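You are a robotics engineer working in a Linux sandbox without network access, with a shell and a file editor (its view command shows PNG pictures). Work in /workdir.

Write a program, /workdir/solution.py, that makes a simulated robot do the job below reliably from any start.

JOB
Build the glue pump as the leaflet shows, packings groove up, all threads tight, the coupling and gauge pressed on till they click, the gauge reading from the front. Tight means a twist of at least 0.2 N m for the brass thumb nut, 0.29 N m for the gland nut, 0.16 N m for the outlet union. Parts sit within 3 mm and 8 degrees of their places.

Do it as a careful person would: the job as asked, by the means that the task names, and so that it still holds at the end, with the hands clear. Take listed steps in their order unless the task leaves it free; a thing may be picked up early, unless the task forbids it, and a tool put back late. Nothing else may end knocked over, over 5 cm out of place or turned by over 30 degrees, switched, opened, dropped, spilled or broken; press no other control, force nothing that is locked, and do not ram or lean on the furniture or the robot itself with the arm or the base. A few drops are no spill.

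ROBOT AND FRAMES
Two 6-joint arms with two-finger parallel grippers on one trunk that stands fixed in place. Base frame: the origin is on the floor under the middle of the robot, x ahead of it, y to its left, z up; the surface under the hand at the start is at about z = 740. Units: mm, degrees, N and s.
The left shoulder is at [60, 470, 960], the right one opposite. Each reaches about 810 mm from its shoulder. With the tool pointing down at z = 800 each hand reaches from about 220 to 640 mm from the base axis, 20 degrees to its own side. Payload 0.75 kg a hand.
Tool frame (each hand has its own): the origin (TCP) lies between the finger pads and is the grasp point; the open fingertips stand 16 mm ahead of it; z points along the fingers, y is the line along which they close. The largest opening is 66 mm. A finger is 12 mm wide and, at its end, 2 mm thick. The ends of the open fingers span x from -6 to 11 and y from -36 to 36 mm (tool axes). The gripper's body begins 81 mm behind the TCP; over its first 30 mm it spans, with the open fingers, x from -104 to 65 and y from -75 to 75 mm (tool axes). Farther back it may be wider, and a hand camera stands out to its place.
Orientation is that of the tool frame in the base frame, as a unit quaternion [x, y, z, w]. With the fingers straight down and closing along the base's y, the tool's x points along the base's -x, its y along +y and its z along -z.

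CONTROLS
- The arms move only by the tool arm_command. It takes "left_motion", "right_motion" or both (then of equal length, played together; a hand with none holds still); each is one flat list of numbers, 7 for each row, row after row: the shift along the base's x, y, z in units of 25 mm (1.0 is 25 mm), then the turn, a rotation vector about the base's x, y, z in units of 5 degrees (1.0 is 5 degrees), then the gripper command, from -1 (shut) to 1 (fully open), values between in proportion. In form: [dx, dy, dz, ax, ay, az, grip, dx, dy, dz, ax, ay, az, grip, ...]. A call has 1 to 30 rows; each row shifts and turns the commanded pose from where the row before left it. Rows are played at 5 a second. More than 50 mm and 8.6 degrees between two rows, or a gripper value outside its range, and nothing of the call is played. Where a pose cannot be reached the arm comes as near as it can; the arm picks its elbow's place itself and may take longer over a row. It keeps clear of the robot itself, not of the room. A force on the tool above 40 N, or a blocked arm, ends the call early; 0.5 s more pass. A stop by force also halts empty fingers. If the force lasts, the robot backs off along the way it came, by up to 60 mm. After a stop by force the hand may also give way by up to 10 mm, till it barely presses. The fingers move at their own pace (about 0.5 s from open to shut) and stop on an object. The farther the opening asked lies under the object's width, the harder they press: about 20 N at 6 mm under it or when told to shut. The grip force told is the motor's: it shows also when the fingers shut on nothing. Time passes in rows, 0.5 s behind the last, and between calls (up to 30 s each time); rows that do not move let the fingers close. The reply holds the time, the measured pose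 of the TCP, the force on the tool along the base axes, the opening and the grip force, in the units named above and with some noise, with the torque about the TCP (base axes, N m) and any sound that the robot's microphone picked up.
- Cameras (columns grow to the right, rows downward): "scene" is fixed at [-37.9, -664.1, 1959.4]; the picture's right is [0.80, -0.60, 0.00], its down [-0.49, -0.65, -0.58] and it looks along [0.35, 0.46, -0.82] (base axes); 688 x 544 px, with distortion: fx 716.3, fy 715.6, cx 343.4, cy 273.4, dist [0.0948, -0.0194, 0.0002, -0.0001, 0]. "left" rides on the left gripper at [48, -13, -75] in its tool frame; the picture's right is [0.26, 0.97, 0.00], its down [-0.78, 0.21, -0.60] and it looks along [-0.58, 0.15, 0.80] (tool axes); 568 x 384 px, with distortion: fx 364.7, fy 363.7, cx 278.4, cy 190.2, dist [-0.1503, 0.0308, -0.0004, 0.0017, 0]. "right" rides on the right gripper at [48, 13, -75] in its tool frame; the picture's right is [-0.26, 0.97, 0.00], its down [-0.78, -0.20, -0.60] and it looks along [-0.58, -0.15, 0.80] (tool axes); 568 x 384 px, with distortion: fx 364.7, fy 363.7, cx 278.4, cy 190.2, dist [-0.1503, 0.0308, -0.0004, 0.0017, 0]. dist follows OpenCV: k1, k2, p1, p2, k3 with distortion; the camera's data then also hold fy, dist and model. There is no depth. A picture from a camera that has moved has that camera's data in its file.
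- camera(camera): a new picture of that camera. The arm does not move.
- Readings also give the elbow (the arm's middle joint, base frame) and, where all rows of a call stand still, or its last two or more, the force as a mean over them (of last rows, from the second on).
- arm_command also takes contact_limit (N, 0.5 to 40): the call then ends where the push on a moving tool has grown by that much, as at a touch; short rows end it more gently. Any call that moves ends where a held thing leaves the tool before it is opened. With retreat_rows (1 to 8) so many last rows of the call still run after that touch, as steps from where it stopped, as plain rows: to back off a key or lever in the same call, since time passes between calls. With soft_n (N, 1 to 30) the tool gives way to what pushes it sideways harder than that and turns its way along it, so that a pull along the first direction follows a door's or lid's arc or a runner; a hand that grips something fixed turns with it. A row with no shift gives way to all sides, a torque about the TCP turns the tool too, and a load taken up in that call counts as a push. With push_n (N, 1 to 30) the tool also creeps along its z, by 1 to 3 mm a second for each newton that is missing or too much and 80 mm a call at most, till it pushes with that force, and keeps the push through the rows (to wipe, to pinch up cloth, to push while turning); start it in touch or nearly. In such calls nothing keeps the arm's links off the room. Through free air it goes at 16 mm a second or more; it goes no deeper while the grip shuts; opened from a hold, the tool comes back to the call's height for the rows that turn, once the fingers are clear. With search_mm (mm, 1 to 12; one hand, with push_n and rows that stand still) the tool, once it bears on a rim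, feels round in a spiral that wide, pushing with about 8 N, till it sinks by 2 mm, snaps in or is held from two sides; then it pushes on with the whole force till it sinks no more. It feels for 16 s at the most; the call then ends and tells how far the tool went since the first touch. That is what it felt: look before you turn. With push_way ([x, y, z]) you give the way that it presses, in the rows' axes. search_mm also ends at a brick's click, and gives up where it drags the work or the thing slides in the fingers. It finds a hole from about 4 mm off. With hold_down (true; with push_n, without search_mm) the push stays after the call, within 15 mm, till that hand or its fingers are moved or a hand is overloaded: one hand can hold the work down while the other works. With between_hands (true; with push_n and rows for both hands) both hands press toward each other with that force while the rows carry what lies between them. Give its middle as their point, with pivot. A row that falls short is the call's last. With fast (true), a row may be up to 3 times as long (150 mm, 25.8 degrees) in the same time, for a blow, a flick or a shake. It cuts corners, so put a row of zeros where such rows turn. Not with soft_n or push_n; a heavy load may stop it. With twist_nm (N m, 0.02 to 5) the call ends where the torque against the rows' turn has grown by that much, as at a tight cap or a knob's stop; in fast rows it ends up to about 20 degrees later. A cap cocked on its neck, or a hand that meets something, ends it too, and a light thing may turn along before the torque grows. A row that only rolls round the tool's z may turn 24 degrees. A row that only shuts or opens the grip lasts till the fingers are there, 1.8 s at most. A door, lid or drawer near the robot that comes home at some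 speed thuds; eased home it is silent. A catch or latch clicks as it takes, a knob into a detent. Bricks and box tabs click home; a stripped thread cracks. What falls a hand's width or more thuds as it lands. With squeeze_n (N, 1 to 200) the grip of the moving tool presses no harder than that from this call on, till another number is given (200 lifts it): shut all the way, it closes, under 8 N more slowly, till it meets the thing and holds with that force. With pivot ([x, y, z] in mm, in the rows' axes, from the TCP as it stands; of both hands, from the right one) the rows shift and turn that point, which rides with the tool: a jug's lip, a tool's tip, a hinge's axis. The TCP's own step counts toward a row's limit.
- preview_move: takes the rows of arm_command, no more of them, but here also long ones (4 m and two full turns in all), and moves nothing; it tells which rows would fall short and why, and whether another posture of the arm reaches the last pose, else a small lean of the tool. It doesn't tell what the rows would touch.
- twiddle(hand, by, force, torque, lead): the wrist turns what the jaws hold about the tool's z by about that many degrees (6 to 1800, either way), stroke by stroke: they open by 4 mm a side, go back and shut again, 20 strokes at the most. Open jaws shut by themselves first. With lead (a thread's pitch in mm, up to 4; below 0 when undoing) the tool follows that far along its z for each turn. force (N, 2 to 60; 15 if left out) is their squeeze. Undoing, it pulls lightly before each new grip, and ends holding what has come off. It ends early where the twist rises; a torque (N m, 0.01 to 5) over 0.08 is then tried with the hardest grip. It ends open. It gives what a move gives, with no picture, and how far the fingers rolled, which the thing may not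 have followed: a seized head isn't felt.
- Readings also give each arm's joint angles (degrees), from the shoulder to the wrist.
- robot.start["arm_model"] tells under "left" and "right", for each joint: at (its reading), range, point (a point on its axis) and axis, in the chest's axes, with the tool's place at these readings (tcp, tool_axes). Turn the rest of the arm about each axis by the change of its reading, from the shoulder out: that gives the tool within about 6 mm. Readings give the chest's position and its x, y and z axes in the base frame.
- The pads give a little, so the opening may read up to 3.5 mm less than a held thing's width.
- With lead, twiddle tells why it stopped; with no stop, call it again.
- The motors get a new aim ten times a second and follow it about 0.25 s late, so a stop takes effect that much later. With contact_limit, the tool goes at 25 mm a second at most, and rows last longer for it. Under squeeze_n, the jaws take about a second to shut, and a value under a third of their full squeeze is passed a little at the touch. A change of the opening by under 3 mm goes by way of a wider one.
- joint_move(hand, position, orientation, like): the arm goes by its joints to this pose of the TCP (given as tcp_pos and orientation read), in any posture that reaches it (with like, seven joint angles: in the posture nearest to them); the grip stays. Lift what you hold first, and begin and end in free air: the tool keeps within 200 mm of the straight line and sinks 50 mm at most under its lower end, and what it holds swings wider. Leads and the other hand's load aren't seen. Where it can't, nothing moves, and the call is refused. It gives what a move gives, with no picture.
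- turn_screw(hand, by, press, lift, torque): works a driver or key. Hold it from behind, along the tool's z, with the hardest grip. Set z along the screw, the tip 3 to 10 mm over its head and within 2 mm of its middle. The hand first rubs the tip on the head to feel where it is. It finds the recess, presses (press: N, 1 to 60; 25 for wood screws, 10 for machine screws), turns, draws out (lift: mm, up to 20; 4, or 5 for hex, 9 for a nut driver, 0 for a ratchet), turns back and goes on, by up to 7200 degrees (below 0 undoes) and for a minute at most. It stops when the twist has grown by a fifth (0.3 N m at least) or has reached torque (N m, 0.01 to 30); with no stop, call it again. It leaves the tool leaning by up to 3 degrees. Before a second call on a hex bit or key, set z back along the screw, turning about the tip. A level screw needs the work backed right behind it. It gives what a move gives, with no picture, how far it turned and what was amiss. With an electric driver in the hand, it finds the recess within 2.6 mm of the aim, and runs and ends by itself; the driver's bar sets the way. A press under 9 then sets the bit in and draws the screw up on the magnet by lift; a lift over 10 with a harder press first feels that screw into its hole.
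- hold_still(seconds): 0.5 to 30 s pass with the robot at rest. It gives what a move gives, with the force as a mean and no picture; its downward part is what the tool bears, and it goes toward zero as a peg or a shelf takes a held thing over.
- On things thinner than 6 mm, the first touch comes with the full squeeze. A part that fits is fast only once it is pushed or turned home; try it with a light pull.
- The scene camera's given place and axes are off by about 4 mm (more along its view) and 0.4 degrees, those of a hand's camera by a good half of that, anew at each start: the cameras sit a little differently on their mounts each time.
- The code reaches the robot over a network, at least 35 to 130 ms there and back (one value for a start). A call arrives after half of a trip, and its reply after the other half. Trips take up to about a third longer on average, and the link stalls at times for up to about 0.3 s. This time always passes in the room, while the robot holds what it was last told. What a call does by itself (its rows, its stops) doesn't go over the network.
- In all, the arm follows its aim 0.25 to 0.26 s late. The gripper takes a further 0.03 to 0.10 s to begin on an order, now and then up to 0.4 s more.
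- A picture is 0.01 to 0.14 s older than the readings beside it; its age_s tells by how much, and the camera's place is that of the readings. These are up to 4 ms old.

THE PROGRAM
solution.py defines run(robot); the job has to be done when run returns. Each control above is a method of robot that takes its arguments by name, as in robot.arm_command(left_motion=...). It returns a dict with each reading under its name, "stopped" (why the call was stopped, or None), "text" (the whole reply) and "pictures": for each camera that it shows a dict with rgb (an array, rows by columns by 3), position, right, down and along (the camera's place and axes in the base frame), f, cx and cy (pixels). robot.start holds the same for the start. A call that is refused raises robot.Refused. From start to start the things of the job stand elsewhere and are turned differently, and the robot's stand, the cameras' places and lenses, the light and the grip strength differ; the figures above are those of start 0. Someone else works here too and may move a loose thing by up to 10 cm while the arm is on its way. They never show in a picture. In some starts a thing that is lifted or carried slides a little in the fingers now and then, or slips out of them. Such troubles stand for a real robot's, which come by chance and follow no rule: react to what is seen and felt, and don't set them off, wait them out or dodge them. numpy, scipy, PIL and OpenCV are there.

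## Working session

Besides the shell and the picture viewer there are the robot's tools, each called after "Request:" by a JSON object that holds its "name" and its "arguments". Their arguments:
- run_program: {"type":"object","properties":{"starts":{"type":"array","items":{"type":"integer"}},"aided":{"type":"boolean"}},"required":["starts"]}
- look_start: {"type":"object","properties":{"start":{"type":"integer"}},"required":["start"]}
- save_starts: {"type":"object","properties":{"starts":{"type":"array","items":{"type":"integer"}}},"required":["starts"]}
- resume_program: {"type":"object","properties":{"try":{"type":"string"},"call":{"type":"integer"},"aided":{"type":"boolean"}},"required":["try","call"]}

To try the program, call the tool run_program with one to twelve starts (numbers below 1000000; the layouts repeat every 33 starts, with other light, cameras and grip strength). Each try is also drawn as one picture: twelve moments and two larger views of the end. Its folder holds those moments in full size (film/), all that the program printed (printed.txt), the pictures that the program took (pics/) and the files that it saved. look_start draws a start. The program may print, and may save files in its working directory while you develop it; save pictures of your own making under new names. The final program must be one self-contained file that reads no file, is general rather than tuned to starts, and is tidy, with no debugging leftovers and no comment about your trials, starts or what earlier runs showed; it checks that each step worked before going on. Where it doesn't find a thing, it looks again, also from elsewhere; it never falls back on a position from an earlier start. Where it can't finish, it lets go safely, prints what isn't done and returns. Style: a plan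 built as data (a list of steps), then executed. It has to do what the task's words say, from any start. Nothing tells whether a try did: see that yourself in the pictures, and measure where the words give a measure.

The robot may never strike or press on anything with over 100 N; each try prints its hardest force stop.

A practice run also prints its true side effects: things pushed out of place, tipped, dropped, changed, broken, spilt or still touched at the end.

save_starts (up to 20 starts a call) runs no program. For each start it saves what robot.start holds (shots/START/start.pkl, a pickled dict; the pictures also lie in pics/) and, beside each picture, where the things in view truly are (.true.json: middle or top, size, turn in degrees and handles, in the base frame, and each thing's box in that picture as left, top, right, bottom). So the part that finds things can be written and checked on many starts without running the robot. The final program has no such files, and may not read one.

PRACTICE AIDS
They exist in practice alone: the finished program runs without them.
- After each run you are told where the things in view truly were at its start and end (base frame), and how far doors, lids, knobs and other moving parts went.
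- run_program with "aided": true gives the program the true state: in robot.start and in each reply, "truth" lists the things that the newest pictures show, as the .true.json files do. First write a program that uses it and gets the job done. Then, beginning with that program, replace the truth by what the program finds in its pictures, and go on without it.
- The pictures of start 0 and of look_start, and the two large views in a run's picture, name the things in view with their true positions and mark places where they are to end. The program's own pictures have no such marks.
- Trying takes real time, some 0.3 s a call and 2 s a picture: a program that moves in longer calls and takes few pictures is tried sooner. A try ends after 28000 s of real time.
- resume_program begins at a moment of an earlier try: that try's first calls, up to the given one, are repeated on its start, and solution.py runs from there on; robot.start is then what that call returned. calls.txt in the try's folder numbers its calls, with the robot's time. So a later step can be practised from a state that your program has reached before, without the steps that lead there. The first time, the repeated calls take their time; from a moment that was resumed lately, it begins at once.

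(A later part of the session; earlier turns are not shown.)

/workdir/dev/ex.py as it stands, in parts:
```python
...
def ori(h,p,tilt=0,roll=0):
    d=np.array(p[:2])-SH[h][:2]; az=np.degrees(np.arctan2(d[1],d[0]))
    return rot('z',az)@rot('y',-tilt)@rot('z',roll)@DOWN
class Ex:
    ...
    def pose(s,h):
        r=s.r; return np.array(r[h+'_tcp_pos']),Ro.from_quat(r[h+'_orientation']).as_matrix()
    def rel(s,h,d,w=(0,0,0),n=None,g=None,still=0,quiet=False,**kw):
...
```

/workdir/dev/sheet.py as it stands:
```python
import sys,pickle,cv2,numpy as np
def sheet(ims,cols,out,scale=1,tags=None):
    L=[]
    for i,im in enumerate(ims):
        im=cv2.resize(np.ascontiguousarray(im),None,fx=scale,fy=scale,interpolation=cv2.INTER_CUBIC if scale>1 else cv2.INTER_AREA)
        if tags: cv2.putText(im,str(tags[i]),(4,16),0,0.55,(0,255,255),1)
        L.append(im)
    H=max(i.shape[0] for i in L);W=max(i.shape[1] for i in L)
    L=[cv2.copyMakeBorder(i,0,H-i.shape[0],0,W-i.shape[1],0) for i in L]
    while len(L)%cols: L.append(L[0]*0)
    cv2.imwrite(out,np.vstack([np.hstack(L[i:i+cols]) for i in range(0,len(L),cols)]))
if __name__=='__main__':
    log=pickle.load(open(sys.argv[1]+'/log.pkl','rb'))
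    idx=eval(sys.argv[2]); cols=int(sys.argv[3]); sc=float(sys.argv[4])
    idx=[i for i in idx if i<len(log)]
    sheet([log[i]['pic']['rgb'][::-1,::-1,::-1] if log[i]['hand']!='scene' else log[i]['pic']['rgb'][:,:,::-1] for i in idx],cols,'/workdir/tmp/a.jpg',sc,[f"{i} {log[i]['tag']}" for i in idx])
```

```bash
cd /workdir; head -36 runs/005_start0/printed.txt | cut -c1-200; python3 dev/sheet.py runs/005_start0 "range(7)" 3 1.2
```

```text
left t 2.0 ask [-27.7 219.2  -6.5] [-0.46 -0.46  0.  ] got [-28.5 217.6  -6.3] [-0.92  0.34 -0.11] at [ 349.2  398.4 1000.2] F [13.3, -4.0, 3.2] op 66.0 0.0 None
right t 4.5 ask [334.5 -43.5 -84.2] [  4.66 -45.28   9.63] got [330.1 -44.3 -85.9] [  5.32 -44.13   9.78] at [ 595.6 -160.8  998.3] F [-16.3, -10.7, -2.6] op 66.0 0.0 None
right t 5.5 ask [ 44.4  -9.2 -18.3] [-0.43 -1.18 -0.4 ] got [ 44.7  -9.  -19.2] [-0.82 -1.57 -0.39] at [ 640.3 -169.8  979.1] F [-17.6, -10.1, -1.9] op 66.0 0.1 None
right t 6.6 ask [  9.7  49.8 -19.1] [0.37 0.41 4.99] got [ 11.2  47.6 -21.8] [0.8  0.02 4.95] at [ 651.5 -122.2  957.3] F [-21.5, -16.1, -2.5] op 66.0 0.0 None
right t 7.7 ask [-11.5 -27.8 -57.3] [-2.59 10.15 -4.92] got [-11.3 -23.6 -50.7] [-2.45  9.75 -4.28] at [ 640.2 -145.8  906.6] F [-9.0, -6.0, 1.3] op 66.0 0.0 None
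right t 8.8 ask [-10.2  15.8 -56.6] [-1.07  5.32 -0.62] got [ -9.5  10.  -62.3] [-1.43  5.77 -1.35] at [ 630.7 -135.8  844.3] F [-23.4, -17.4, 1.0] op 66.0 0.0 None
right t 10.1 ask [-0.7 65.8  5.7] [ 1.46 -5.32  5.72] got [-0.6 68.2  3.6] [ 1.62 -5.05  5.83] at [630.1 -67.6 847.9] F [0.1, 0.6, 2.5] op 66.0 0.1 None
right t 11.3 ask [-10.1  -2.4  92.1] [ 2.89 -9.81  4.85] got [-6.9 -4.1 69. ] [ 1.74 -8.25  4.98] at [623.2 -71.7 916.9] F [23.4, 18.4, -0.9] op 66.0 0.1 None
right t 13.3 ask [-173.2 -128.3   33.1] [ -6.96  42.83 -19.35] got [-172.4 -123.3   49.9] [ -7.19  41.15 -19.37] at [ 450.8 -195.   966.8] F [15.0, 11.8, 0.8] op 66.0 0.1 None
right t 15.1 ask [-107.8   27.  -116.8] [-0.22  1.7  46.63] got [-109.8   23.  -107.4] [ 0.85  2.41 45.47] at [ 341.  -172.   859.4] F [8.3, 8.5, -0.6] op 66.0 0.0 None
right t 16.0 ask [  2.    4.  -64.4] [-0.67 -1.04  1.17] got [  2.9   3.5 -55.2] [ 0.57 -1.64  1.32] at [ 343.9 -168.5  804.2] F [3.9, 0.9, 4.9] op 66.0 0.0 None
right t 17.1 ask [-0.9  0.5 45.8] [-1.25  0.58 -0.17] got [-6.1 -4.1 27.7] [-2.88  1.74  0.  ] at [ 337.8 -172.6  831.9] F [-1.3, -1.9, -8.7] op 66.0 0.1 None
right t 18.2 ask [78.2 -6.4 18.1] [ 1.55 -1.27 -7.77] got [77.4 -0.3 29.5] [ 2.42 -2.39 -7.29] at [ 415.2 -172.9  861.4] F [-12.1, -9.3, -0.6] op 66.0 0.2 None
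right t 19.2 ask [  0.8  -6.1 -66.4] [-0.79  1.18 -0.47] got [  4.5  -5.9 -58.9] [-0.48  0.68 -0.72] at [ 419.7 -178.8  802.5] F [3.1, 2.1, 5.3] op 66.0 0.1 None
right t 20.2 ask [-3.7 -0.2 47.5] [-0.3   0.5   0.26] got [-6.8 -6.2 24.7] [-1.82  2.39  0.14] at [ 412.9 -185.   827.2] F [-1.6, -1.7, -7.5] op 66.0 0.1 None
right t 21.8 ask [ -48.9 -154.    22.8] [  1.25  -2.09 -15.84] got [ -48.6 -148.4   37.7] [  1.89  -2.84 -15.5 ] at [ 364.3 -333.4  864.9] F [11.7, 5.9, -2.1] op 66.0 0.0 None
right t 23.0 ask [ -0.3  -5.6 -69.9] [-0.52  0.83 -0.34] got [  2.3  -3.8 -60.2] [ 0.28 -0.76 -0.59] at [ 366.6 -337.2  804.7] F [1.8, 1.9, 5.2] op 66.0 0.1 None
right t 24.1 ask [-2.6 -1.8 45.3] [-0.8   1.59  0.24] got [-9.1 -4.6 31.6] [-1.66  3.52  0.14] at [ 357.5 -341.8  836.3] F [-2.6, -1.1, -9.2] op 66.0 0.0 None
right t 25.4 ask [-57.5  86.8  13.7] [ 1.17 -1.77 18.65] got [-51.8  84.8  15.4] [ 1.21 -2.   18.38] at [ 305.7 -257.   851.7] F [3.3, 2.5, -8.0] op 66.0 0.1 None
right t 26.4 ask [ -5.7   2.  -56.7] [-0.08  0.21  0.27] got [ -2.8   6.5 -43.7] [ 0.98 -0.98  0.51] at [ 302.9 -250.5  808. ] F [3.1, 1.2, 5.0] op 66.0 0.1 None
right t 27.4 ask [-2.9 -4.5 42. ] [-1.07  1.19 -0.24] got [-8.7 -9.  27.9] [-2.14  2.37  0.  ] at [ 294.2 -259.5  835.9] F [-2.2, -0.5, -8.7] op 66.0 0.1 None
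right t 29.2 ask [190.8 -12.5  14.1] [  0.89  -1.34 -17.11] got [189.7  -7.5  21.6] [  1.52  -2.32 -16.79] at [ 483.9 -267.   857.5] F [-14.9, -6.5, 0.6] op 66.0 0.1 None
right t 30.2 ask [  1.1  -5.  -62.5] [-0.47  1.07 -0.31] got [  3.9  -2.  -55.8] [-0.26  0.65 -0.58] at [ 487.8 -269.   801.7] F [2.2, 1.9, 4.6] op 66.0 0.0 None
right t 31.2 ask [-2.8 -3.  48.3] [-0.21  0.42  0.27] got [-7.8 -6.6 24.2] [-1.28  2.65  0.  ] at [ 480.  -275.6  825.9] F [-2.5, 0.4, -8.1] op 66.0 0.0 None
right t 32.6 ask [ 90.  -69.4  24.1] [  0.86  -2.32 -10.94] got [ 93.5 -67.9  39. ] [  1.51  -4.18 -10.45] at [ 573.5 -343.5  864.9] F [-20.3, -4.7, -0.8] op 66.0 0.1 None
right t 33.5 ask [ -3.5  -1.5 -44.9] [-0.46  1.91 -0.48] got [  0.9   0.  -41.8] [-0.42  1.57 -0.47] at [ 574.4 -343.5  823.1] F [5.1, 1.2, 5.1] op 66.0 0.1 None
right t 34.4 ask [-4.4 -1.5 26.9] [-0.04  0.34 -0.01] got [-11.6  -3.    2. ] [-0.7   2.92 -0.23] at [ 562.8 -346.5  825.1] F [4.2, 1.3, -6.9] op 66.0 0.0 None
right t 35.9 ask [ 69.2 100.5  24.9] [  9.84 -31.17   7.63] got [71.9 96.2 26.5] [ 10.1  -31.45   7.37] at [ 634.7 -250.3  851.6] F [19.3, 6.8, -3.1] op 66.0 0.1 None
right t 36.9 ask [ -2.7   4.3 -56.6] [-0.34  0.24  0.2 ] got [  1.2   5.7 -33.2] [ 0.44 -1.76  0.04] at [ 635.9 -244.6  818.4] F [4.4, 1.1, 5.0] op 66.0 0.1 None
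right t 37.7 ask [-3.9 -1.4 31.6] [-0.78  2.    0.15] got [-11.9  -3.9   1.4] [-1.8   4.36  0.46] at [ 624.  -248.5  819.8] F [-1.5, -1.0, -7.5] op 66.0 0.1 None
right t 38.9 ask [ 66.  -19.5  30.2] [ 0.94 -2.39 -3.92] got [ 72.8 -13.7  54.4] [ 1.56 -4.12 -3.63] at [ 696.8 -262.2  874.2] F [-25.7, -7.2, -0.1] op 66.0 0.1 None
right t 39.8 ask [ -6.8  -5.8 -54.2] [-0.56  1.75 -0.28] got [ -5.2  -5.1 -50.2] [-0.52  1.27 -0.57] at [ 691.6 -267.3  824. ] F [6.2, 2.1, 4.9] op 66.0 0.0 None
right t 40.7 ask [-1.6 -0.7 26. ] [-0.03  0.49  0.29] got [-7.9 -4.5 -5.7] [-0.69  2.62  0.18] at [ 683.7 -271.8  818.3] F [18.6, 6.3, -6.7] op 66.0 0.0 None
right t 43.6 ask [-333.7  -78.2  181.7] [ -4.3   27.54 -17.31] got [-322.9  -76.3  211.4] [ -4.44  25.31 -17.37] at [ 360.8 -348.1 1029.7] F [12.9, 4.1, 3.2] op 66.0 0.1 None
left t 44.8 ask [-10.8 -14.3 -71.7] [  0.65  -0.33 -16.98] got [-10.3 -12.  -64.3] [  0.31  -1.25 -16.55] at [337.5 388.3 937.4] F [-0.3, 0.6, 5.6] op 66.0 0.0 None
left t 46.2 ask [  -0.5   -2.3 -127.4] [ 0.47  0.86 -0.43] got [   1.    -3.  -126.7] [ 0.48  0.85 -0.81] at [338.5 385.3 810.7] F [2.6, 0.3, 6.3] op 66.0 0.0 None
```

View /workdir/tmp/a.jpg

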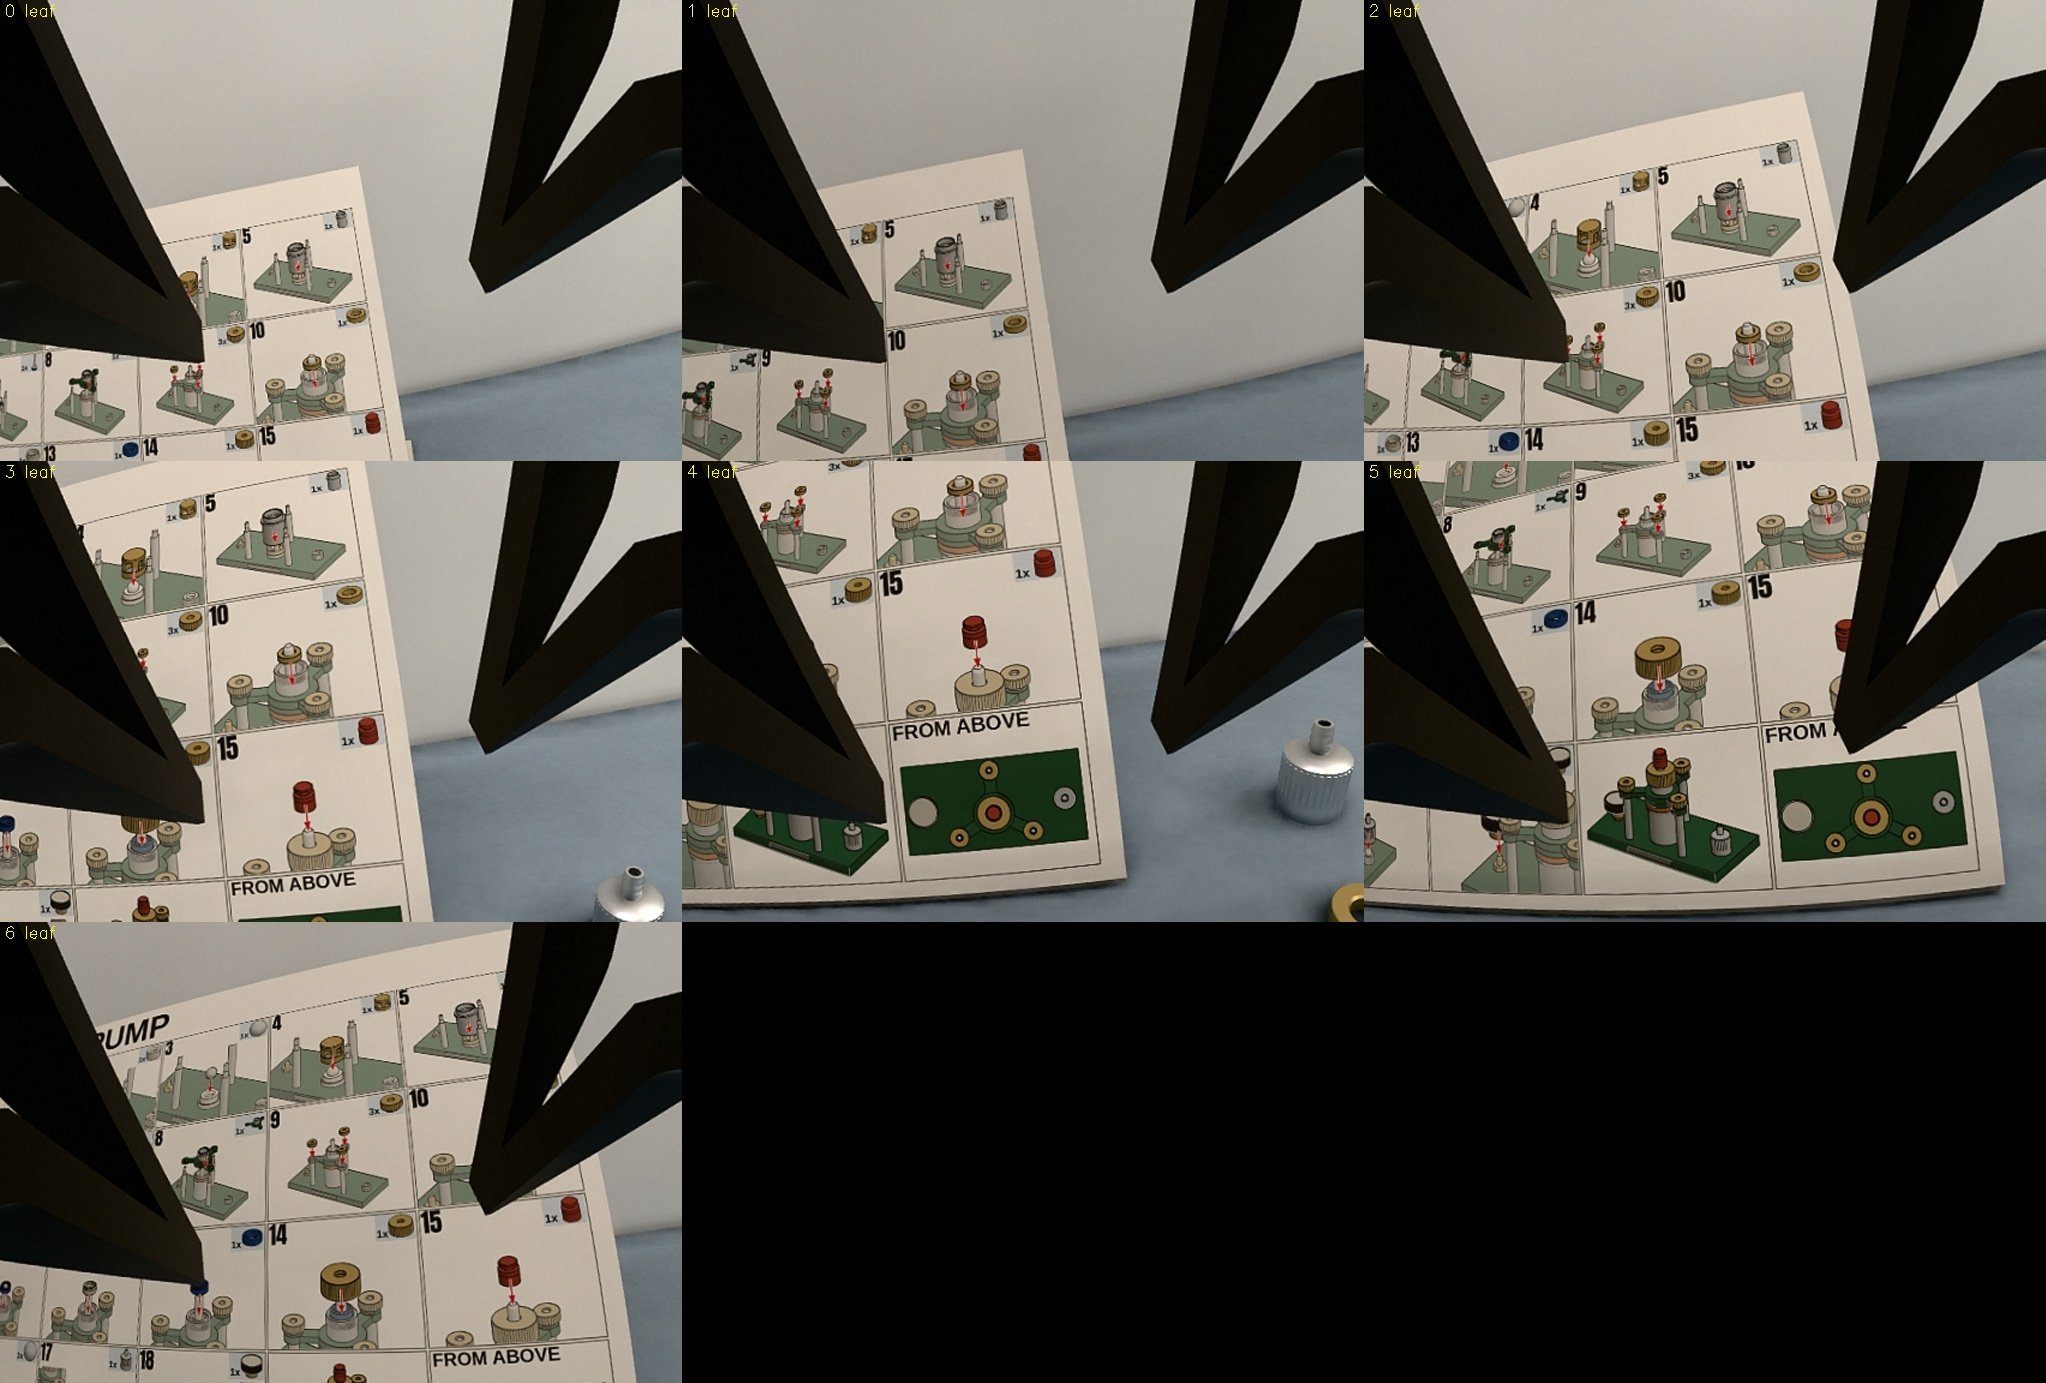

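```bash
cd /workdir; python3 dev/sheet.py runs/005_start0 "range(7,15)" 3 1.2; cp tmp/a.jpg tmp/b.jpg;  python3 dev/sheet.py runs/005_start0 "[16,17,18,20,22,24,26,27,28,30,21,29]" 3 1.2
```

```text
(no output)
```

View /workdir/tmp/b.jpg

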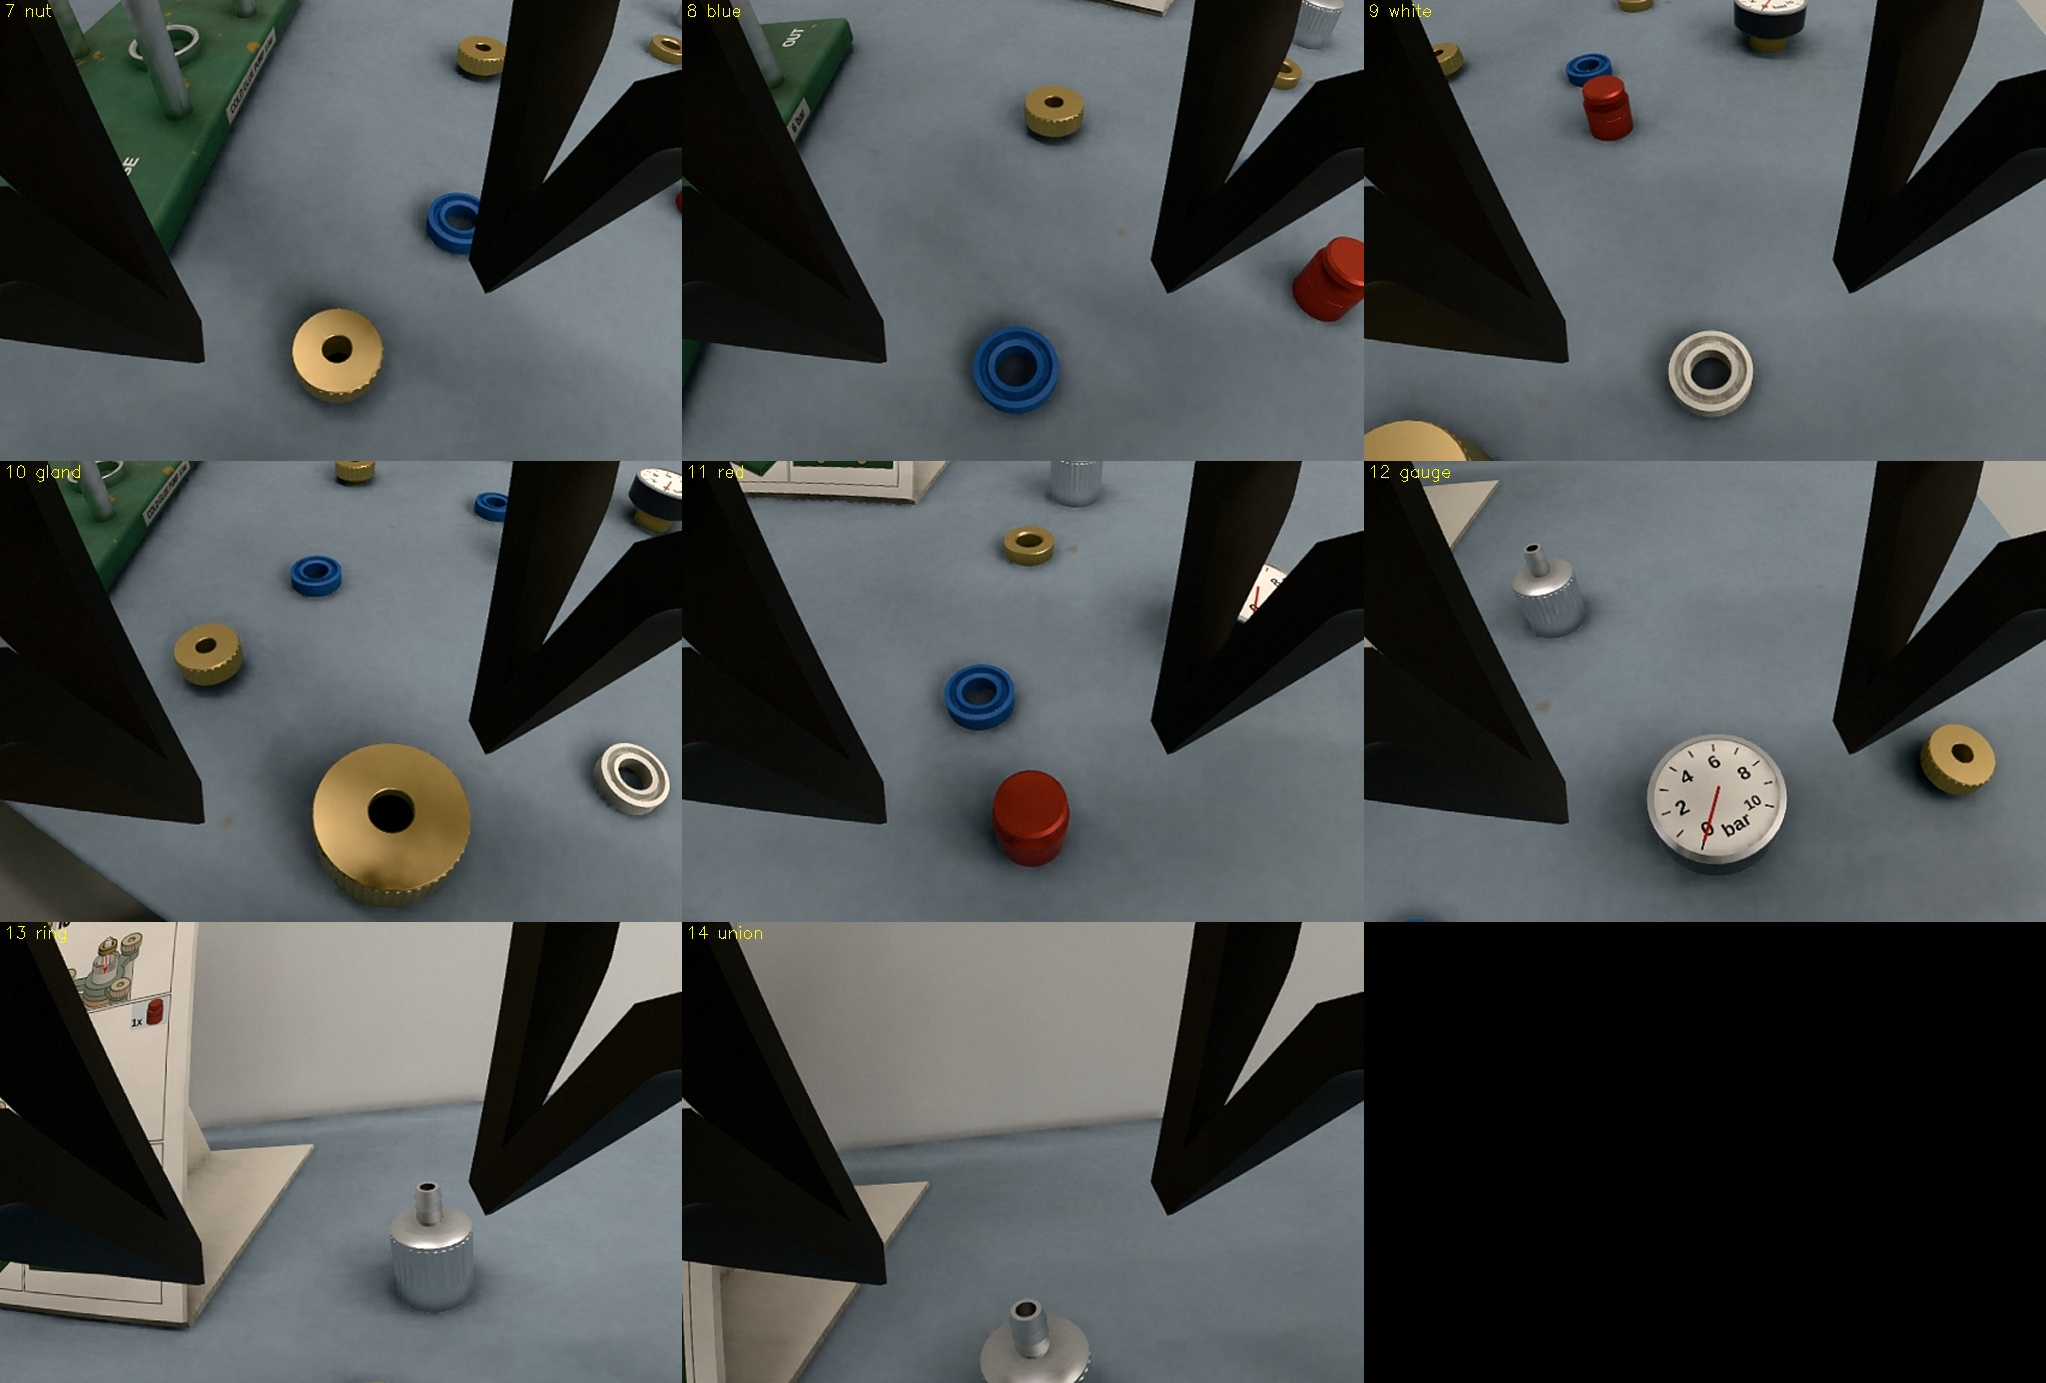

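View /workdir/tmp/a.jpg

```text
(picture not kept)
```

```bash
cd /workdir; cat > solution.py <<'E'
import sys; sys.path.insert(0,'/workdir/dev')
from ex import *
def run(robot):
    e=Ex(robot); L=[]
    h='left'
    def mv(d,w=(0,0,0),**kw):
        r=e.rel(h,d,w,quiet=True,**kw); L.append((np.array(d,float),np.array(w,float),kw,{k:v for k,v in r.items() if k!='pictures'}))
    P=np.array([430,150,930.]); R=ori(h,P)
    p0,R0=e.pose(h)
    mv(P-p0,Ro.from_matrix(R@R0.T).as_rotvec(degrees=True))
    print(robot.preview_move(left_motion=[0,0,0,0,0,0,1]))
    print(robot.preview_move(left_motion=[8,0,0,0,0,0,1]))
    for i in range(3): mv([0,0,0])
    rad=-R[:,0]; tan=R[:,1]; z=np.array([0,0,1.])
    for ax,st in ((z,3),(rad,1.5),(tan,1.5)):
        for i in range(14): mv(ax*st)
        for i in range(3): mv([0,0,0])
        for i in range(22): mv(-ax*st)
        for i in range(3): mv([0,0,0])
        for i in range(8): mv(ax*st)
    for ax in (z,rad,tan):
        for i in range(6): mv([0,0,0],ax*0.7)
        for i in range(12): mv([0,0,0],-ax*0.7)
        for i in range(6): mv([0,0,0],ax*0.7)
    for d in (40,0,0,-40,0,0,40,5,5,-20,-20,-20,0,60,0,-10): mv(z*d)
    print(robot.hold_still(seconds=1)['text'])
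    pickle.dump((robot.start,L),open('id.pkl','wb'))
E
```

```text
(no output)
```

Request:
{"name": "run_program", "arguments": {"starts": [0]}}

```text
start 0: the program ran to its end; ended at 189 s after 245 calls; force stops 0; side effects: none; picture: runs/006_start0/film.png
truly, at the start (base frame, mm): pump foot middle [428.0, 12.0, 800.0], turned 23.0 degrees; ceramic valve seat middle [567.0, 199.0, 748.0], turned 9.0 degrees; large steel ball middle [553.0, 151.0, 749.0], turned -56.0 degrees; brass ball cage middle [337.0, 386.0, 757.0], turned -148.0 degrees; pump cylinder middle [493.0, 243.0, 778.0], turned 50.0 degrees; orange gasket middle [502.0, 483.0, 744.0], turned -143.0 degrees; pump piston middle [466.0, 368.0, 790.0], turned 157.0 degrees; top casting middle [653.0, 418.0, 761.0], turned -122.0 degrees; support ring middle [632.0, -246.0, 744.0], turned 74.0 degrees; blue packing middle [416.0, -179.0, 744.0], turned 115.0 degrees; white packing middle [364.0, -339.0, 744.0], turned -74.0 degrees; blue packing middle [533.0, -244.0, 744.0], turned -68.0 degrees; small steel ball middle [429.0, 270.0, 747.0], turned 73.0 degrees; brass thumb nut middle [533.0, -144.0, 747.0], turned -81.0 degrees; brass thumb nut middle [343.0, -168.0, 747.0], turned -141.0 degrees; brass thumb nut middle [601.0, -442.0, 747.0], turned -83.0 degrees
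truly, at the end (base frame, mm): pump foot middle [428.0, 12.0, 800.0], turned 23.0 degrees; ceramic valve seat middle [567.0, 199.0, 748.0], turned 9.0 degrees; large steel ball middle [553.0, 151.0, 749.0], turned -56.0 degrees; brass ball cage middle [337.0, 386.0, 757.0], turned -148.0 degrees; pump cylinder middle [493.0, 243.0, 778.0], turned 50.0 degrees; orange gasket middle [502.0, 483.0, 744.0], turned -143.0 degrees; pump piston middle [466.0, 368.0, 790.0], turned 157.0 degrees; top casting middle [653.0, 418.0, 761.0], turned -122.0 degrees; support ring middle [632.0, -246.0, 744.0], turned 74.0 degrees; blue packing middle [416.0, -179.0, 744.0], turned 115.0 degrees; white packing middle [364.0, -339.0, 744.0], turned -74.0 degrees; blue packing middle [533.0, -244.0, 744.0], turned -68.0 degrees; small steel ball middle [429.0, 270.0, 747.0], turned 73.0 degrees; brass thumb nut middle [533.0, -144.0, 747.0], turned -81.0 degrees; brass thumb nut middle [343.0, -168.0, 747.0], turned -141.0 degrees; brass thumb nut middle [601.0, -442.0, 747.0], turned -83.0 degrees
{'stopped': None, 'text': 'every row is in reach', 'every row is in reach': '', 'pictures': {}}
{'stopped': None, 'text': 'left hand would fall short: row 1 (row 1: the arm is stretched; short by 85.0 mm and 0.0 degrees; no clear posture reaches the last pose from here)', 'left hand would fall short': 'row 1 (row 1: the arm is stretched; short by 85.0 mm and 0.0 degrees; no clear posture reaches the last pose from here)', 'pictures': {}}
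clock: 188.9
left_tcp_pos: [431.8, 149.5, 962.8]
left_orientation: [0.349, 0.937, -0.004, -0.011]
left_contact_force: [10.2, -9.0, 3.4]
left_mean force: [11.24, -9.65, 3.57]
left_wrist_torque: [0.21, 0.29, -0.01]
left_opening: 66.0
left_finger_force: 0.1
left_joint angles: [40.4, 28.7, 0.0, 67.5, 0.8, 84.9, -0.6]
left_elbow: [209.0, 343.2, 1194.8]
right_tcp_pos: [265.3, -116.4, 1084.3]
right_orientation: [-0.001, 1.0, -0.007, -0.004]
right_contact_force: [-0.3, 0.6, -0.3]
right_mean force: [-0.18, 0.02, -0.1]
right_wrist_torque: [-0.04, 0.0, 0.0]
right_opening: 66.0
right_finger_force: 0.0
right_joint angles: [59.9, 10.9, 0.0, 71.3, 0.0, 98.7, 59.8]
right_elbow: [118.0, -371.1, 1242.9]
chest position: [0.1, 0.1, 960.0]
chest axes: [[1.0, 0.0, 0.0], [0.0, 1.0, 0.0], [0.0, 0.0, 1.0]]
```

```bash
cd /workdir; cat > dev/kin.py <<'E'
import numpy as np
from scipy.spatial.transform import Rotation as Ro
J6=[0,1,3,4,5,6]
def rodr(a,t):
    K=np.array([[0,-a[2],a[1]],[a[2],0,-a[0]],[-a[1],a[0],0]])
    return np.eye(3)+np.sin(t)*K+(1-np.cos(t))*K@K
class Kin:
    def __init__(s,m,chest=(0,0,960)):
        s.q0=np.array(m['at'])[J6]; s.pt=np.array(m['point'])[J6]+chest; s.ax=np.array(m['axis'])[J6]; s.ax/=np.linalg.norm(s.ax,axis=1)[:,None]
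        s.p=np.array(m['tcp'])+chest; u,_,v=np.linalg.svd(np.array(m['tool_axes']).T); s.R=u@v
    def fk(s,q):
        R=np.eye(3);t=np.zeros(3);A=[];P=[]
        for a,p,d in zip(s.ax,s.pt,np.radians(np.array(q)-s.q0)):
            A.append(R@a);P.append(R@p+t)
            Q=rodr(a,d); t=R@(p-Q@p)+t; R=R@Q
        p=R@s.p+t; A=np.array(A)
        J=np.vstack([np.cross(A,p-np.array(P)).T,A.T])
        return p,R@s.R,J
    def ik(s,p,R,q):
        q=np.array(q,float)
        for i in range(30):
            p1,R1,J=s.fk(q); e=np.r_[p-p1,Ro.from_matrix(R@R1.T).as_rotvec()]
            d=np.degrees(np.linalg.solve(J,e)); q+=d*min(1,15/np.abs(d).max())
            if np.abs(d).max()<1e-4: break
        return q
E
cat > tmp/an.py <<'E'
import sys,pickle; sys.path.insert(0,'dev')
from kin import *
np.set_printoptions(suppress=True,precision=2,linewidth=200,sign=' ',floatmode='fixed')
st,L=pickle.load(open('runs/006_start0/id.pkl','rb'))
k=Kin(st['arm_model']['left']); h='left'
pc=np.array(st[h+'_tcp_pos']);Rc=Ro.from_quat(st[h+'_orientation']).as_matrix()
for i,(d,w,kw,r) in enumerate(L):
    pc=pc+d;Rc=Ro.from_rotvec(w,degrees=True).as_matrix()@Rc
    q=np.array(r[h+'_joint angles'])[J6]; p=np.array(r[h+'_tcp_pos'])
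    qc=k.ik(pc,Rc,q)
    if i<56 or i>225: print(i,d,p,'err',p-pc,'qc-q',qc-q,'F',r[h+'_contact_force'])
E
python3 tmp/an.py
```

```text
0 [ 52.30 -30.80 -76.50] [ 426.60  151.00  932.80] err [-3.40  1.00  2.80] qc-q [ 0.16  0.72 -0.66 -0.70 -0.11  0.25] F [-13.3, 10.4, -1.8]
1 [ 0.00  0.00  0.00] [ 427.80  150.60  932.70] err [-2.20  0.60  2.70] qc-q [ 0.16  0.52 -0.46 -0.70 -0.11  0.45] F [-13.7, 11.6, -2.0]
2 [ 0.00  0.00  0.00] [ 428.00  150.50  932.80] err [-2.00  0.50  2.80] qc-q [ 0.16  0.52 -0.36 -0.70 -0.11  0.45] F [-12.4, 10.3, -3.1]
3 [ 0.00  0.00  0.00] [ 428.10  150.50  932.80] err [-1.90  0.50  2.80] qc-q [ 0.16  0.52 -0.36 -0.70 -0.11  0.45] F [-12.3, 10.2, -2.2]
4 [ 0.00  0.00  3.00] [ 427.60  151.00  932.90] err [-2.40  1.00 -0.10] qc-q [ 0.16  0.39 -0.73 -0.70  0.18  0.45] F [-10.0, 9.1, -3.2]
5 [ 0.00  0.00  3.00] [ 427.20  151.40  934.60] err [-2.80  1.40 -1.40] qc-q [ 0.26  0.26 -0.70 -0.70  0.08  0.45] F [-11.3, 9.4, -3.7]
6 [ 0.00  0.00  3.00] [ 427.10  151.60  935.60] err [-2.90  1.60 -3.40] qc-q [ 0.26  0.14 -0.87 -0.70  0.18  0.45] F [-11.1, 8.1, -4.2]
7 [ 0.00  0.00  3.00] [ 427.80  151.00  938.90] err [-2.20  1.00 -3.10] qc-q [ 0.26  0.02 -0.66 -0.70  0.09  0.45] F [-10.2, 9.7, -4.8]
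8 [ 0.00  0.00  3.00] [ 427.70  151.00  941.30] err [-2.30  1.00 -3.70] qc-q [ 0.26 -0.10 -0.55 -0.70 -0.00  0.45] F [-9.4, 7.6, -5.0]
9 [ 0.00  0.00  3.00] [ 427.90  151.30  943.30] err [-2.10  1.30 -4.70] qc-q [ 0.26 -0.20 -0.55 -0.70  0.01  0.45] F [-8.8, 7.7, -4.7]
10 [ 0.00  0.00  3.00] [ 427.70  151.10  944.40] err [-2.30  1.10 -6.60] qc-q [ 0.26 -0.31 -0.76 -0.70  0.22  0.45] F [-7.7, 7.3, -6.0]
11 [ 0.00  0.00  3.00] [ 427.50  151.20  946.60] err [-2.50  1.20 -7.40] qc-q [ 0.26 -0.41 -0.78 -0.70  0.13  0.45] F [-7.7, 5.8, -6.1]
12 [ 0.00  0.00  3.00] [ 427.60  151.30  949.10] err [-2.40  1.30 -7.90] qc-q [ 0.26 -0.50 -0.71 -0.70  0.05  0.45] F [-7.9, 5.6, -6.7]
13 [ 0.00  0.00  3.00] [ 428.50  150.60  953.40] err [-1.50  0.60 -6.60] qc-q [ 0.26 -0.59 -0.34 -0.70 -0.02  0.45] F [-7.7, 6.6, -4.8]
14 [ 0.00  0.00  3.00] [ 428.00  151.10  953.90] err [-2.00  1.10 -9.10] qc-q [ 0.26 -0.67 -0.69 -0.70  0.20  0.45] F [-5.9, 3.8, -5.7]
15 [ 0.00  0.00  3.00] [ 428.30  150.60  957.10] err [-1.70  0.60 -8.90] qc-q [ 0.26 -0.74 -0.54 -0.70  0.03  0.45] F [-6.3, 5.8, -6.2]
16 [ 0.00  0.00  3.00] [ 428.40  150.50  960.20] err [-1.60  0.50 -8.80] qc-q [ 0.26 -0.81 -0.40 -0.70 -0.04  0.45] F [-6.5, 5.1, -6.4]
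17 [ 0.00  0.00  3.00] [ 428.40  150.60  962.20] err [-1.60  0.60 -9.80] qc-q [ 0.26 -0.88 -0.47 -0.70  0.09  0.45] F [-5.5, 4.7, -5.8]
18 [ 0.00  0.00  0.00] [ 428.40  150.50  962.50] err [-1.60  0.50 -9.50] qc-q [ 0.26 -0.88 -0.47 -0.70  0.09  0.45] F [-5.8, 4.6, -6.6]
19 [ 0.00  0.00  0.00] [ 428.50  150.50  962.70] err [-1.50  0.50 -9.30] qc-q [ 0.26 -0.88 -0.47 -0.70  0.09  0.45] F [-4.0, 4.3, -6.0]
20 [ 0.00  0.00  0.00] [ 428.80  150.40  962.90] err [-1.20  0.40 -9.10] qc-q [ 0.26 -0.78 -0.37 -0.70  0.09  0.45] F [-3.3, 3.1, -4.7]
21 [-0.00 -0.00 -3.00] [ 429.00  150.20  963.00] err [-1.00  0.20 -6.00] qc-q [ 0.26 -0.71  0.10 -0.70 -0.44  0.45] F [6.5, -5.4, 1.7]
22 [-0.00 -0.00 -3.00] [ 429.00  150.10  960.50] err [-1.00  0.10 -5.50] qc-q [ 0.26 -0.64  0.06 -0.70 -0.37  0.45] F [10.5, -9.9, 3.5]
23 [-0.00 -0.00 -3.00] [ 429.00  150.40  958.20] err [-1.00  0.40 -4.80] qc-q [ 0.26 -0.57  0.01 -0.70 -0.30  0.45] F [9.5, -9.3, 3.9]
24 [-0.00 -0.00 -3.00] [ 429.50  149.90  957.30] err [-0.50 -0.10 -2.70] qc-q [ 0.26 -0.49  0.36 -0.70 -0.42  0.45] F [8.6, -8.1, 4.4]
25 [-0.00 -0.00 -3.00] [ 429.60  150.20  954.70] err [-0.40  0.20 -2.30] qc-q [ 0.26 -0.40  0.29 -0.70 -0.45  0.45] F [7.7, -7.1, 4.2]
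26 [-0.00 -0.00 -3.00] [ 429.20  150.40  951.80] err [-0.80  0.40 -2.20] qc-q [ 0.26 -0.31  0.12 -0.70 -0.37  0.45] F [8.2, -7.8, 4.2]
27 [-0.00 -0.00 -3.00] [ 428.50  151.10  947.90] err [-1.50  1.10 -3.10] qc-q [ 0.26 -0.21 -0.26 -0.70 -0.28  0.45] F [9.4, -7.6, 3.2]
28 [-0.00 -0.00 -3.00] [ 428.70  150.70  946.60] err [-1.30  0.70 -1.40] qc-q [ 0.26 -0.10 -0.05 -0.70 -0.29  0.45] F [7.3, -6.9, 4.6]
29 [-0.00 -0.00 -3.00] [ 429.30  150.60  946.00] err [-0.70  0.60  1.00] qc-q [ 0.26  0.00  0.15 -0.70 -0.50  0.45] F [4.9, -5.3, 4.3]
30 [-0.00 -0.00 -3.00] [ 429.20  150.70  943.70] err [-0.80  0.70  1.70] qc-q [ 0.26  0.12  0.14 -0.70 -0.51  0.45] F [4.4, -3.8, 5.3]
31 [-0.00 -0.00 -3.00] [ 429.50  150.30  940.80] err [-0.50  0.30  1.80] qc-q [ 0.26  0.24 -0.07 -0.70 -0.22  0.45] F [4.8, -4.4, 5.6]
32 [-0.00 -0.00 -3.00] [ 429.50  150.60  938.90] err [-0.50  0.60  2.90] qc-q [ 0.26  0.36  0.00 -0.70 -0.32  0.45] F [4.6, -2.1, 5.6]
33 [-0.00 -0.00 -3.00] [ 429.20  150.70  936.80] err [-0.80  0.70  3.80] qc-q [ 0.26  0.49 -0.03 -0.70 -0.32  0.45] F [3.1, -1.9, 5.7]
34 [-0.00 -0.00 -3.00] [ 429.50  150.60  934.50] err [-0.50  0.60  4.50] qc-q [ 0.26  0.52 -0.06 -0.70 -0.21  0.45] F [2.5, -1.1, 5.3]
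35 [-0.00 -0.00 -3.00] [ 429.20  150.30  933.00] err [-0.80  0.30  6.00] qc-q [ 0.26  0.66 -0.01 -0.70 -0.31  0.45] F [0.6, -1.2, 5.0]
36 [-0.00 -0.00 -3.00] [ 429.70  150.20  930.00] err [-0.30  0.20  6.00] qc-q [ 0.26  0.71  0.04 -0.70 -0.30  0.45] F [1.3, -1.2, 5.7]
37 [-0.00 -0.00 -3.00] [ 429.60  150.20  926.60] err [-0.40  0.20  5.60] qc-q [ 0.26  0.66  0.08 -0.70 -0.39  0.45] F [1.8, -1.1, 5.9]
38 [-0.00 -0.00 -3.00] [ 429.70  150.20  923.60] err [-0.30  0.20  5.60] qc-q [ 0.26  0.61  0.01 -0.70 -0.27  0.45] F [1.3, -1.8, 5.3]
39 [-0.00 -0.00 -3.00] [ 429.90  150.20  921.10] err [-0.10  0.20  6.10] qc-q [ 0.26  0.67  0.14 -0.70 -0.36  0.45] F [1.6, -1.3, 5.1]
40 [-0.00 -0.00 -3.00] [ 429.70  150.20  917.90] err [-0.30  0.20  5.90] qc-q [ 0.26  0.63  0.06 -0.70 -0.34  0.45] F [0.1, -2.0, 6.2]
41 [-0.00 -0.00 -3.00] [ 429.10  151.00  913.80] err [-0.90  1.00  4.80] qc-q [ 0.26  0.70 -0.33 -0.70 -0.12  0.45] F [1.3, -1.2, 5.8]
42 [-0.00 -0.00 -3.00] [ 429.00  150.90  911.50] err [-1.00  0.90  5.50] qc-q [ 0.26  0.87 -0.33 -0.70 -0.09  0.45] F [2.2, -1.7, 5.7]
43 [ 0.00  0.00  0.00] [ 428.90  151.00  911.20] err [-1.10  1.00  5.20] qc-q [ 0.26  0.87 -0.33 -0.70 -0.09  0.45] F [1.6, -1.4, 6.1]
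44 [ 0.00  0.00  0.00] [ 429.00  151.10  910.90] err [-1.00  1.10  4.90] qc-q [ 0.26  0.77 -0.43 -0.70 -0.09  0.45] F [0.7, -0.4, 5.3]
45 [ 0.00  0.00  0.00] [ 428.90  151.10  910.70] err [-1.10  1.10  4.70] qc-q [ 0.26  0.77 -0.43 -0.70 -0.09  0.45] F [0.5, -0.5, 5.3]
46 [ 0.00  0.00  3.00] [ 428.70  151.30  910.50] err [-1.30  1.30  1.50] qc-q [ 0.26  0.60 -0.73 -0.70  0.28  0.45] F [-3.9, 3.2, 1.7]
47 [ 0.00  0.00  3.00] [ 427.60  152.30  911.00] err [-2.40  2.30 -1.00] qc-q [ 0.26  0.43 -0.94 -0.70  0.26  0.45] F [-12.3, 9.7, -3.4]
48 [ 0.00  0.00  3.00] [ 426.80  153.00  911.70] err [-3.20  3.00 -3.30] qc-q [ 0.26  0.27 -1.16 -0.70  0.24  0.45] F [-10.5, 8.3, -3.7]
49 [ 0.00  0.00  3.00] [ 427.10  152.70  914.20] err [-2.90  2.70 -3.80] qc-q [ 0.26  0.11 -0.99 -0.70  0.13  0.55] F [-8.4, 7.2, -3.5]
50 [ 0.00  0.00  3.00] [ 427.20  152.40  916.40] err [-2.80  2.40 -4.60] qc-q [ 0.26 -0.04 -0.82 -0.70  0.01  0.55] F [-8.9, 7.3, -4.1]
51 [ 0.00  0.00  3.00] [ 426.40  153.40  916.80] err [-3.60  3.40 -7.20] qc-q [ 0.26 -0.19 -1.06 -0.70  0.10  0.55] F [-6.2, 4.3, -5.0]
52 [ 0.00  0.00  3.00] [ 427.10  152.50  920.30] err [-2.90  2.50 -6.70] qc-q [ 0.26 -0.34 -0.81 -0.70 -0.01  0.55] F [-7.0, 6.6, -5.1]
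53 [ 0.00  0.00  3.00] [ 427.30  152.20  921.80] err [-2.70  2.20 -8.20] qc-q [ 0.26 -0.48 -0.86 -0.70  0.19  0.55] F [-5.8, 5.9, -5.1]
54 [ 1.13 -0.98 -0.00] [ 428.60  151.70  923.80] err [-2.53  2.68 -6.20] qc-q [ 0.26 -0.17 -0.98 -0.70  0.19  0.55] F [-8.1, 7.3, -4.7]
55 [ 1.13 -0.98 -0.00] [ 429.40  150.80  926.20] err [-2.87  2.76 -3.80] qc-q [ 0.26  0.15 -1.00 -0.70  0.21  0.55] F [-11.0, 8.0, -4.0]
226 [  0.00   0.00  40.00] [ 426.50  152.80  955.90] err [ -3.50   2.80 -14.10] qc-q [ 0.26 -0.63 -1.75 -0.80  0.64  0.45] F [-1.5, 1.8, -6.7]
227 [ 0.00  0.00  0.00] [ 426.30  152.70  956.90] err [ -3.70   2.70 -13.10] qc-q [ 0.26 -0.63 -1.55 -0.80  0.44  0.45] F [-2.1, 2.5, -7.9]
228 [ 0.00  0.00  0.00] [ 426.40  152.60  957.20] err [ -3.60   2.60 -12.80] qc-q [ 0.26 -0.63 -1.45 -0.80  0.44  0.45] F [-1.3, 1.9, -6.9]
229 [ -0.00  -0.00 -40.00] [ 428.20  151.10  934.30] err [-1.80  1.10  4.30] qc-q [ 0.26  0.72 -0.46 -0.80 -0.11  0.45] F [3.5, -2.3, 4.6]
230 [ 0.00  0.00  0.00] [ 428.60  151.20  933.40] err [-1.40  1.20  3.40] qc-q [ 0.26  0.72 -0.56 -0.80  0.09  0.45] F [1.9, -2.6, 4.3]
231 [ 0.00  0.00  0.00] [ 428.50  151.30  933.20] err [-1.50  1.30  3.20] qc-q [ 0.26  0.72 -0.56 -0.80  0.09  0.45] F [2.5, -3.2, 4.2]
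232 [  0.00   0.00  40.00] [ 427.20  151.90  958.00] err [ -2.80   1.90 -12.00] qc-q [ 0.26 -0.63 -1.35 -0.80  0.54  0.45] F [-4.1, 3.9, -6.2]
233 [ 0.00  0.00  5.00] [ 427.80  151.40  963.90] err [ -2.20   1.40 -11.10] qc-q [ 0.26 -0.74 -0.95 -0.80  0.33  0.45] F [-4.6, 4.1, -5.4]
234 [ 0.00  0.00  5.00] [ 428.20  150.90  969.20] err [ -1.80   0.90 -10.80] qc-q [ 0.26 -0.72 -0.87 -0.80  0.24  0.45] F [-4.8, 3.7, -6.2]
235 [ -0.00  -0.00 -20.00] [ 428.80  150.90  956.60] err [-1.20  0.90 -3.40] qc-q [ 0.26 -0.29 -0.14 -0.80 -0.32  0.45] F [10.4, -7.7, 3.6]
236 [ -0.00  -0.00 -20.00] [ 428.60  150.90  942.60] err [-1.40  0.90  2.60] qc-q [ 0.26  0.40 -0.10 -0.80 -0.45  0.45] F [5.6, -4.7, 5.1]
237 [ -0.00  -0.00 -20.00] [ 430.10  149.80  928.10] err [ 0.10 -0.20  8.10] qc-q [ 0.26  0.71  0.49 -0.80 -0.75  0.45] F [0.6, -1.7, 6.7]
238 [ 0.00  0.00  0.00] [ 430.50  149.60  926.30] err [ 0.50 -0.40  6.30] qc-q [ 0.26  0.51  0.39 -0.80 -0.55  0.45] F [-0.1, -0.5, 5.8]
239 [  0.00   0.00  60.00] [ 430.30  150.50  965.00] err [  0.30   0.50 -15.00] qc-q [ 0.36 -1.52 -0.37 -0.80  0.34  0.55] F [-3.3, 1.2, -7.0]
240 [ 0.00  0.00  0.00] [ 430.50  150.70  966.20] err [  0.50   0.70 -13.80] qc-q [ 0.46 -1.52 -0.17 -0.80  0.14  0.55] F [-0.7, -0.4, -6.3]
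241 [ -0.00  -0.00 -10.00] [ 432.00  149.30  963.90] err [ 2.00 -0.70 -6.10] qc-q [ 0.46 -1.33  0.95 -0.80 -0.66  0.55] F [11.7, -10.2, 3.6]
```

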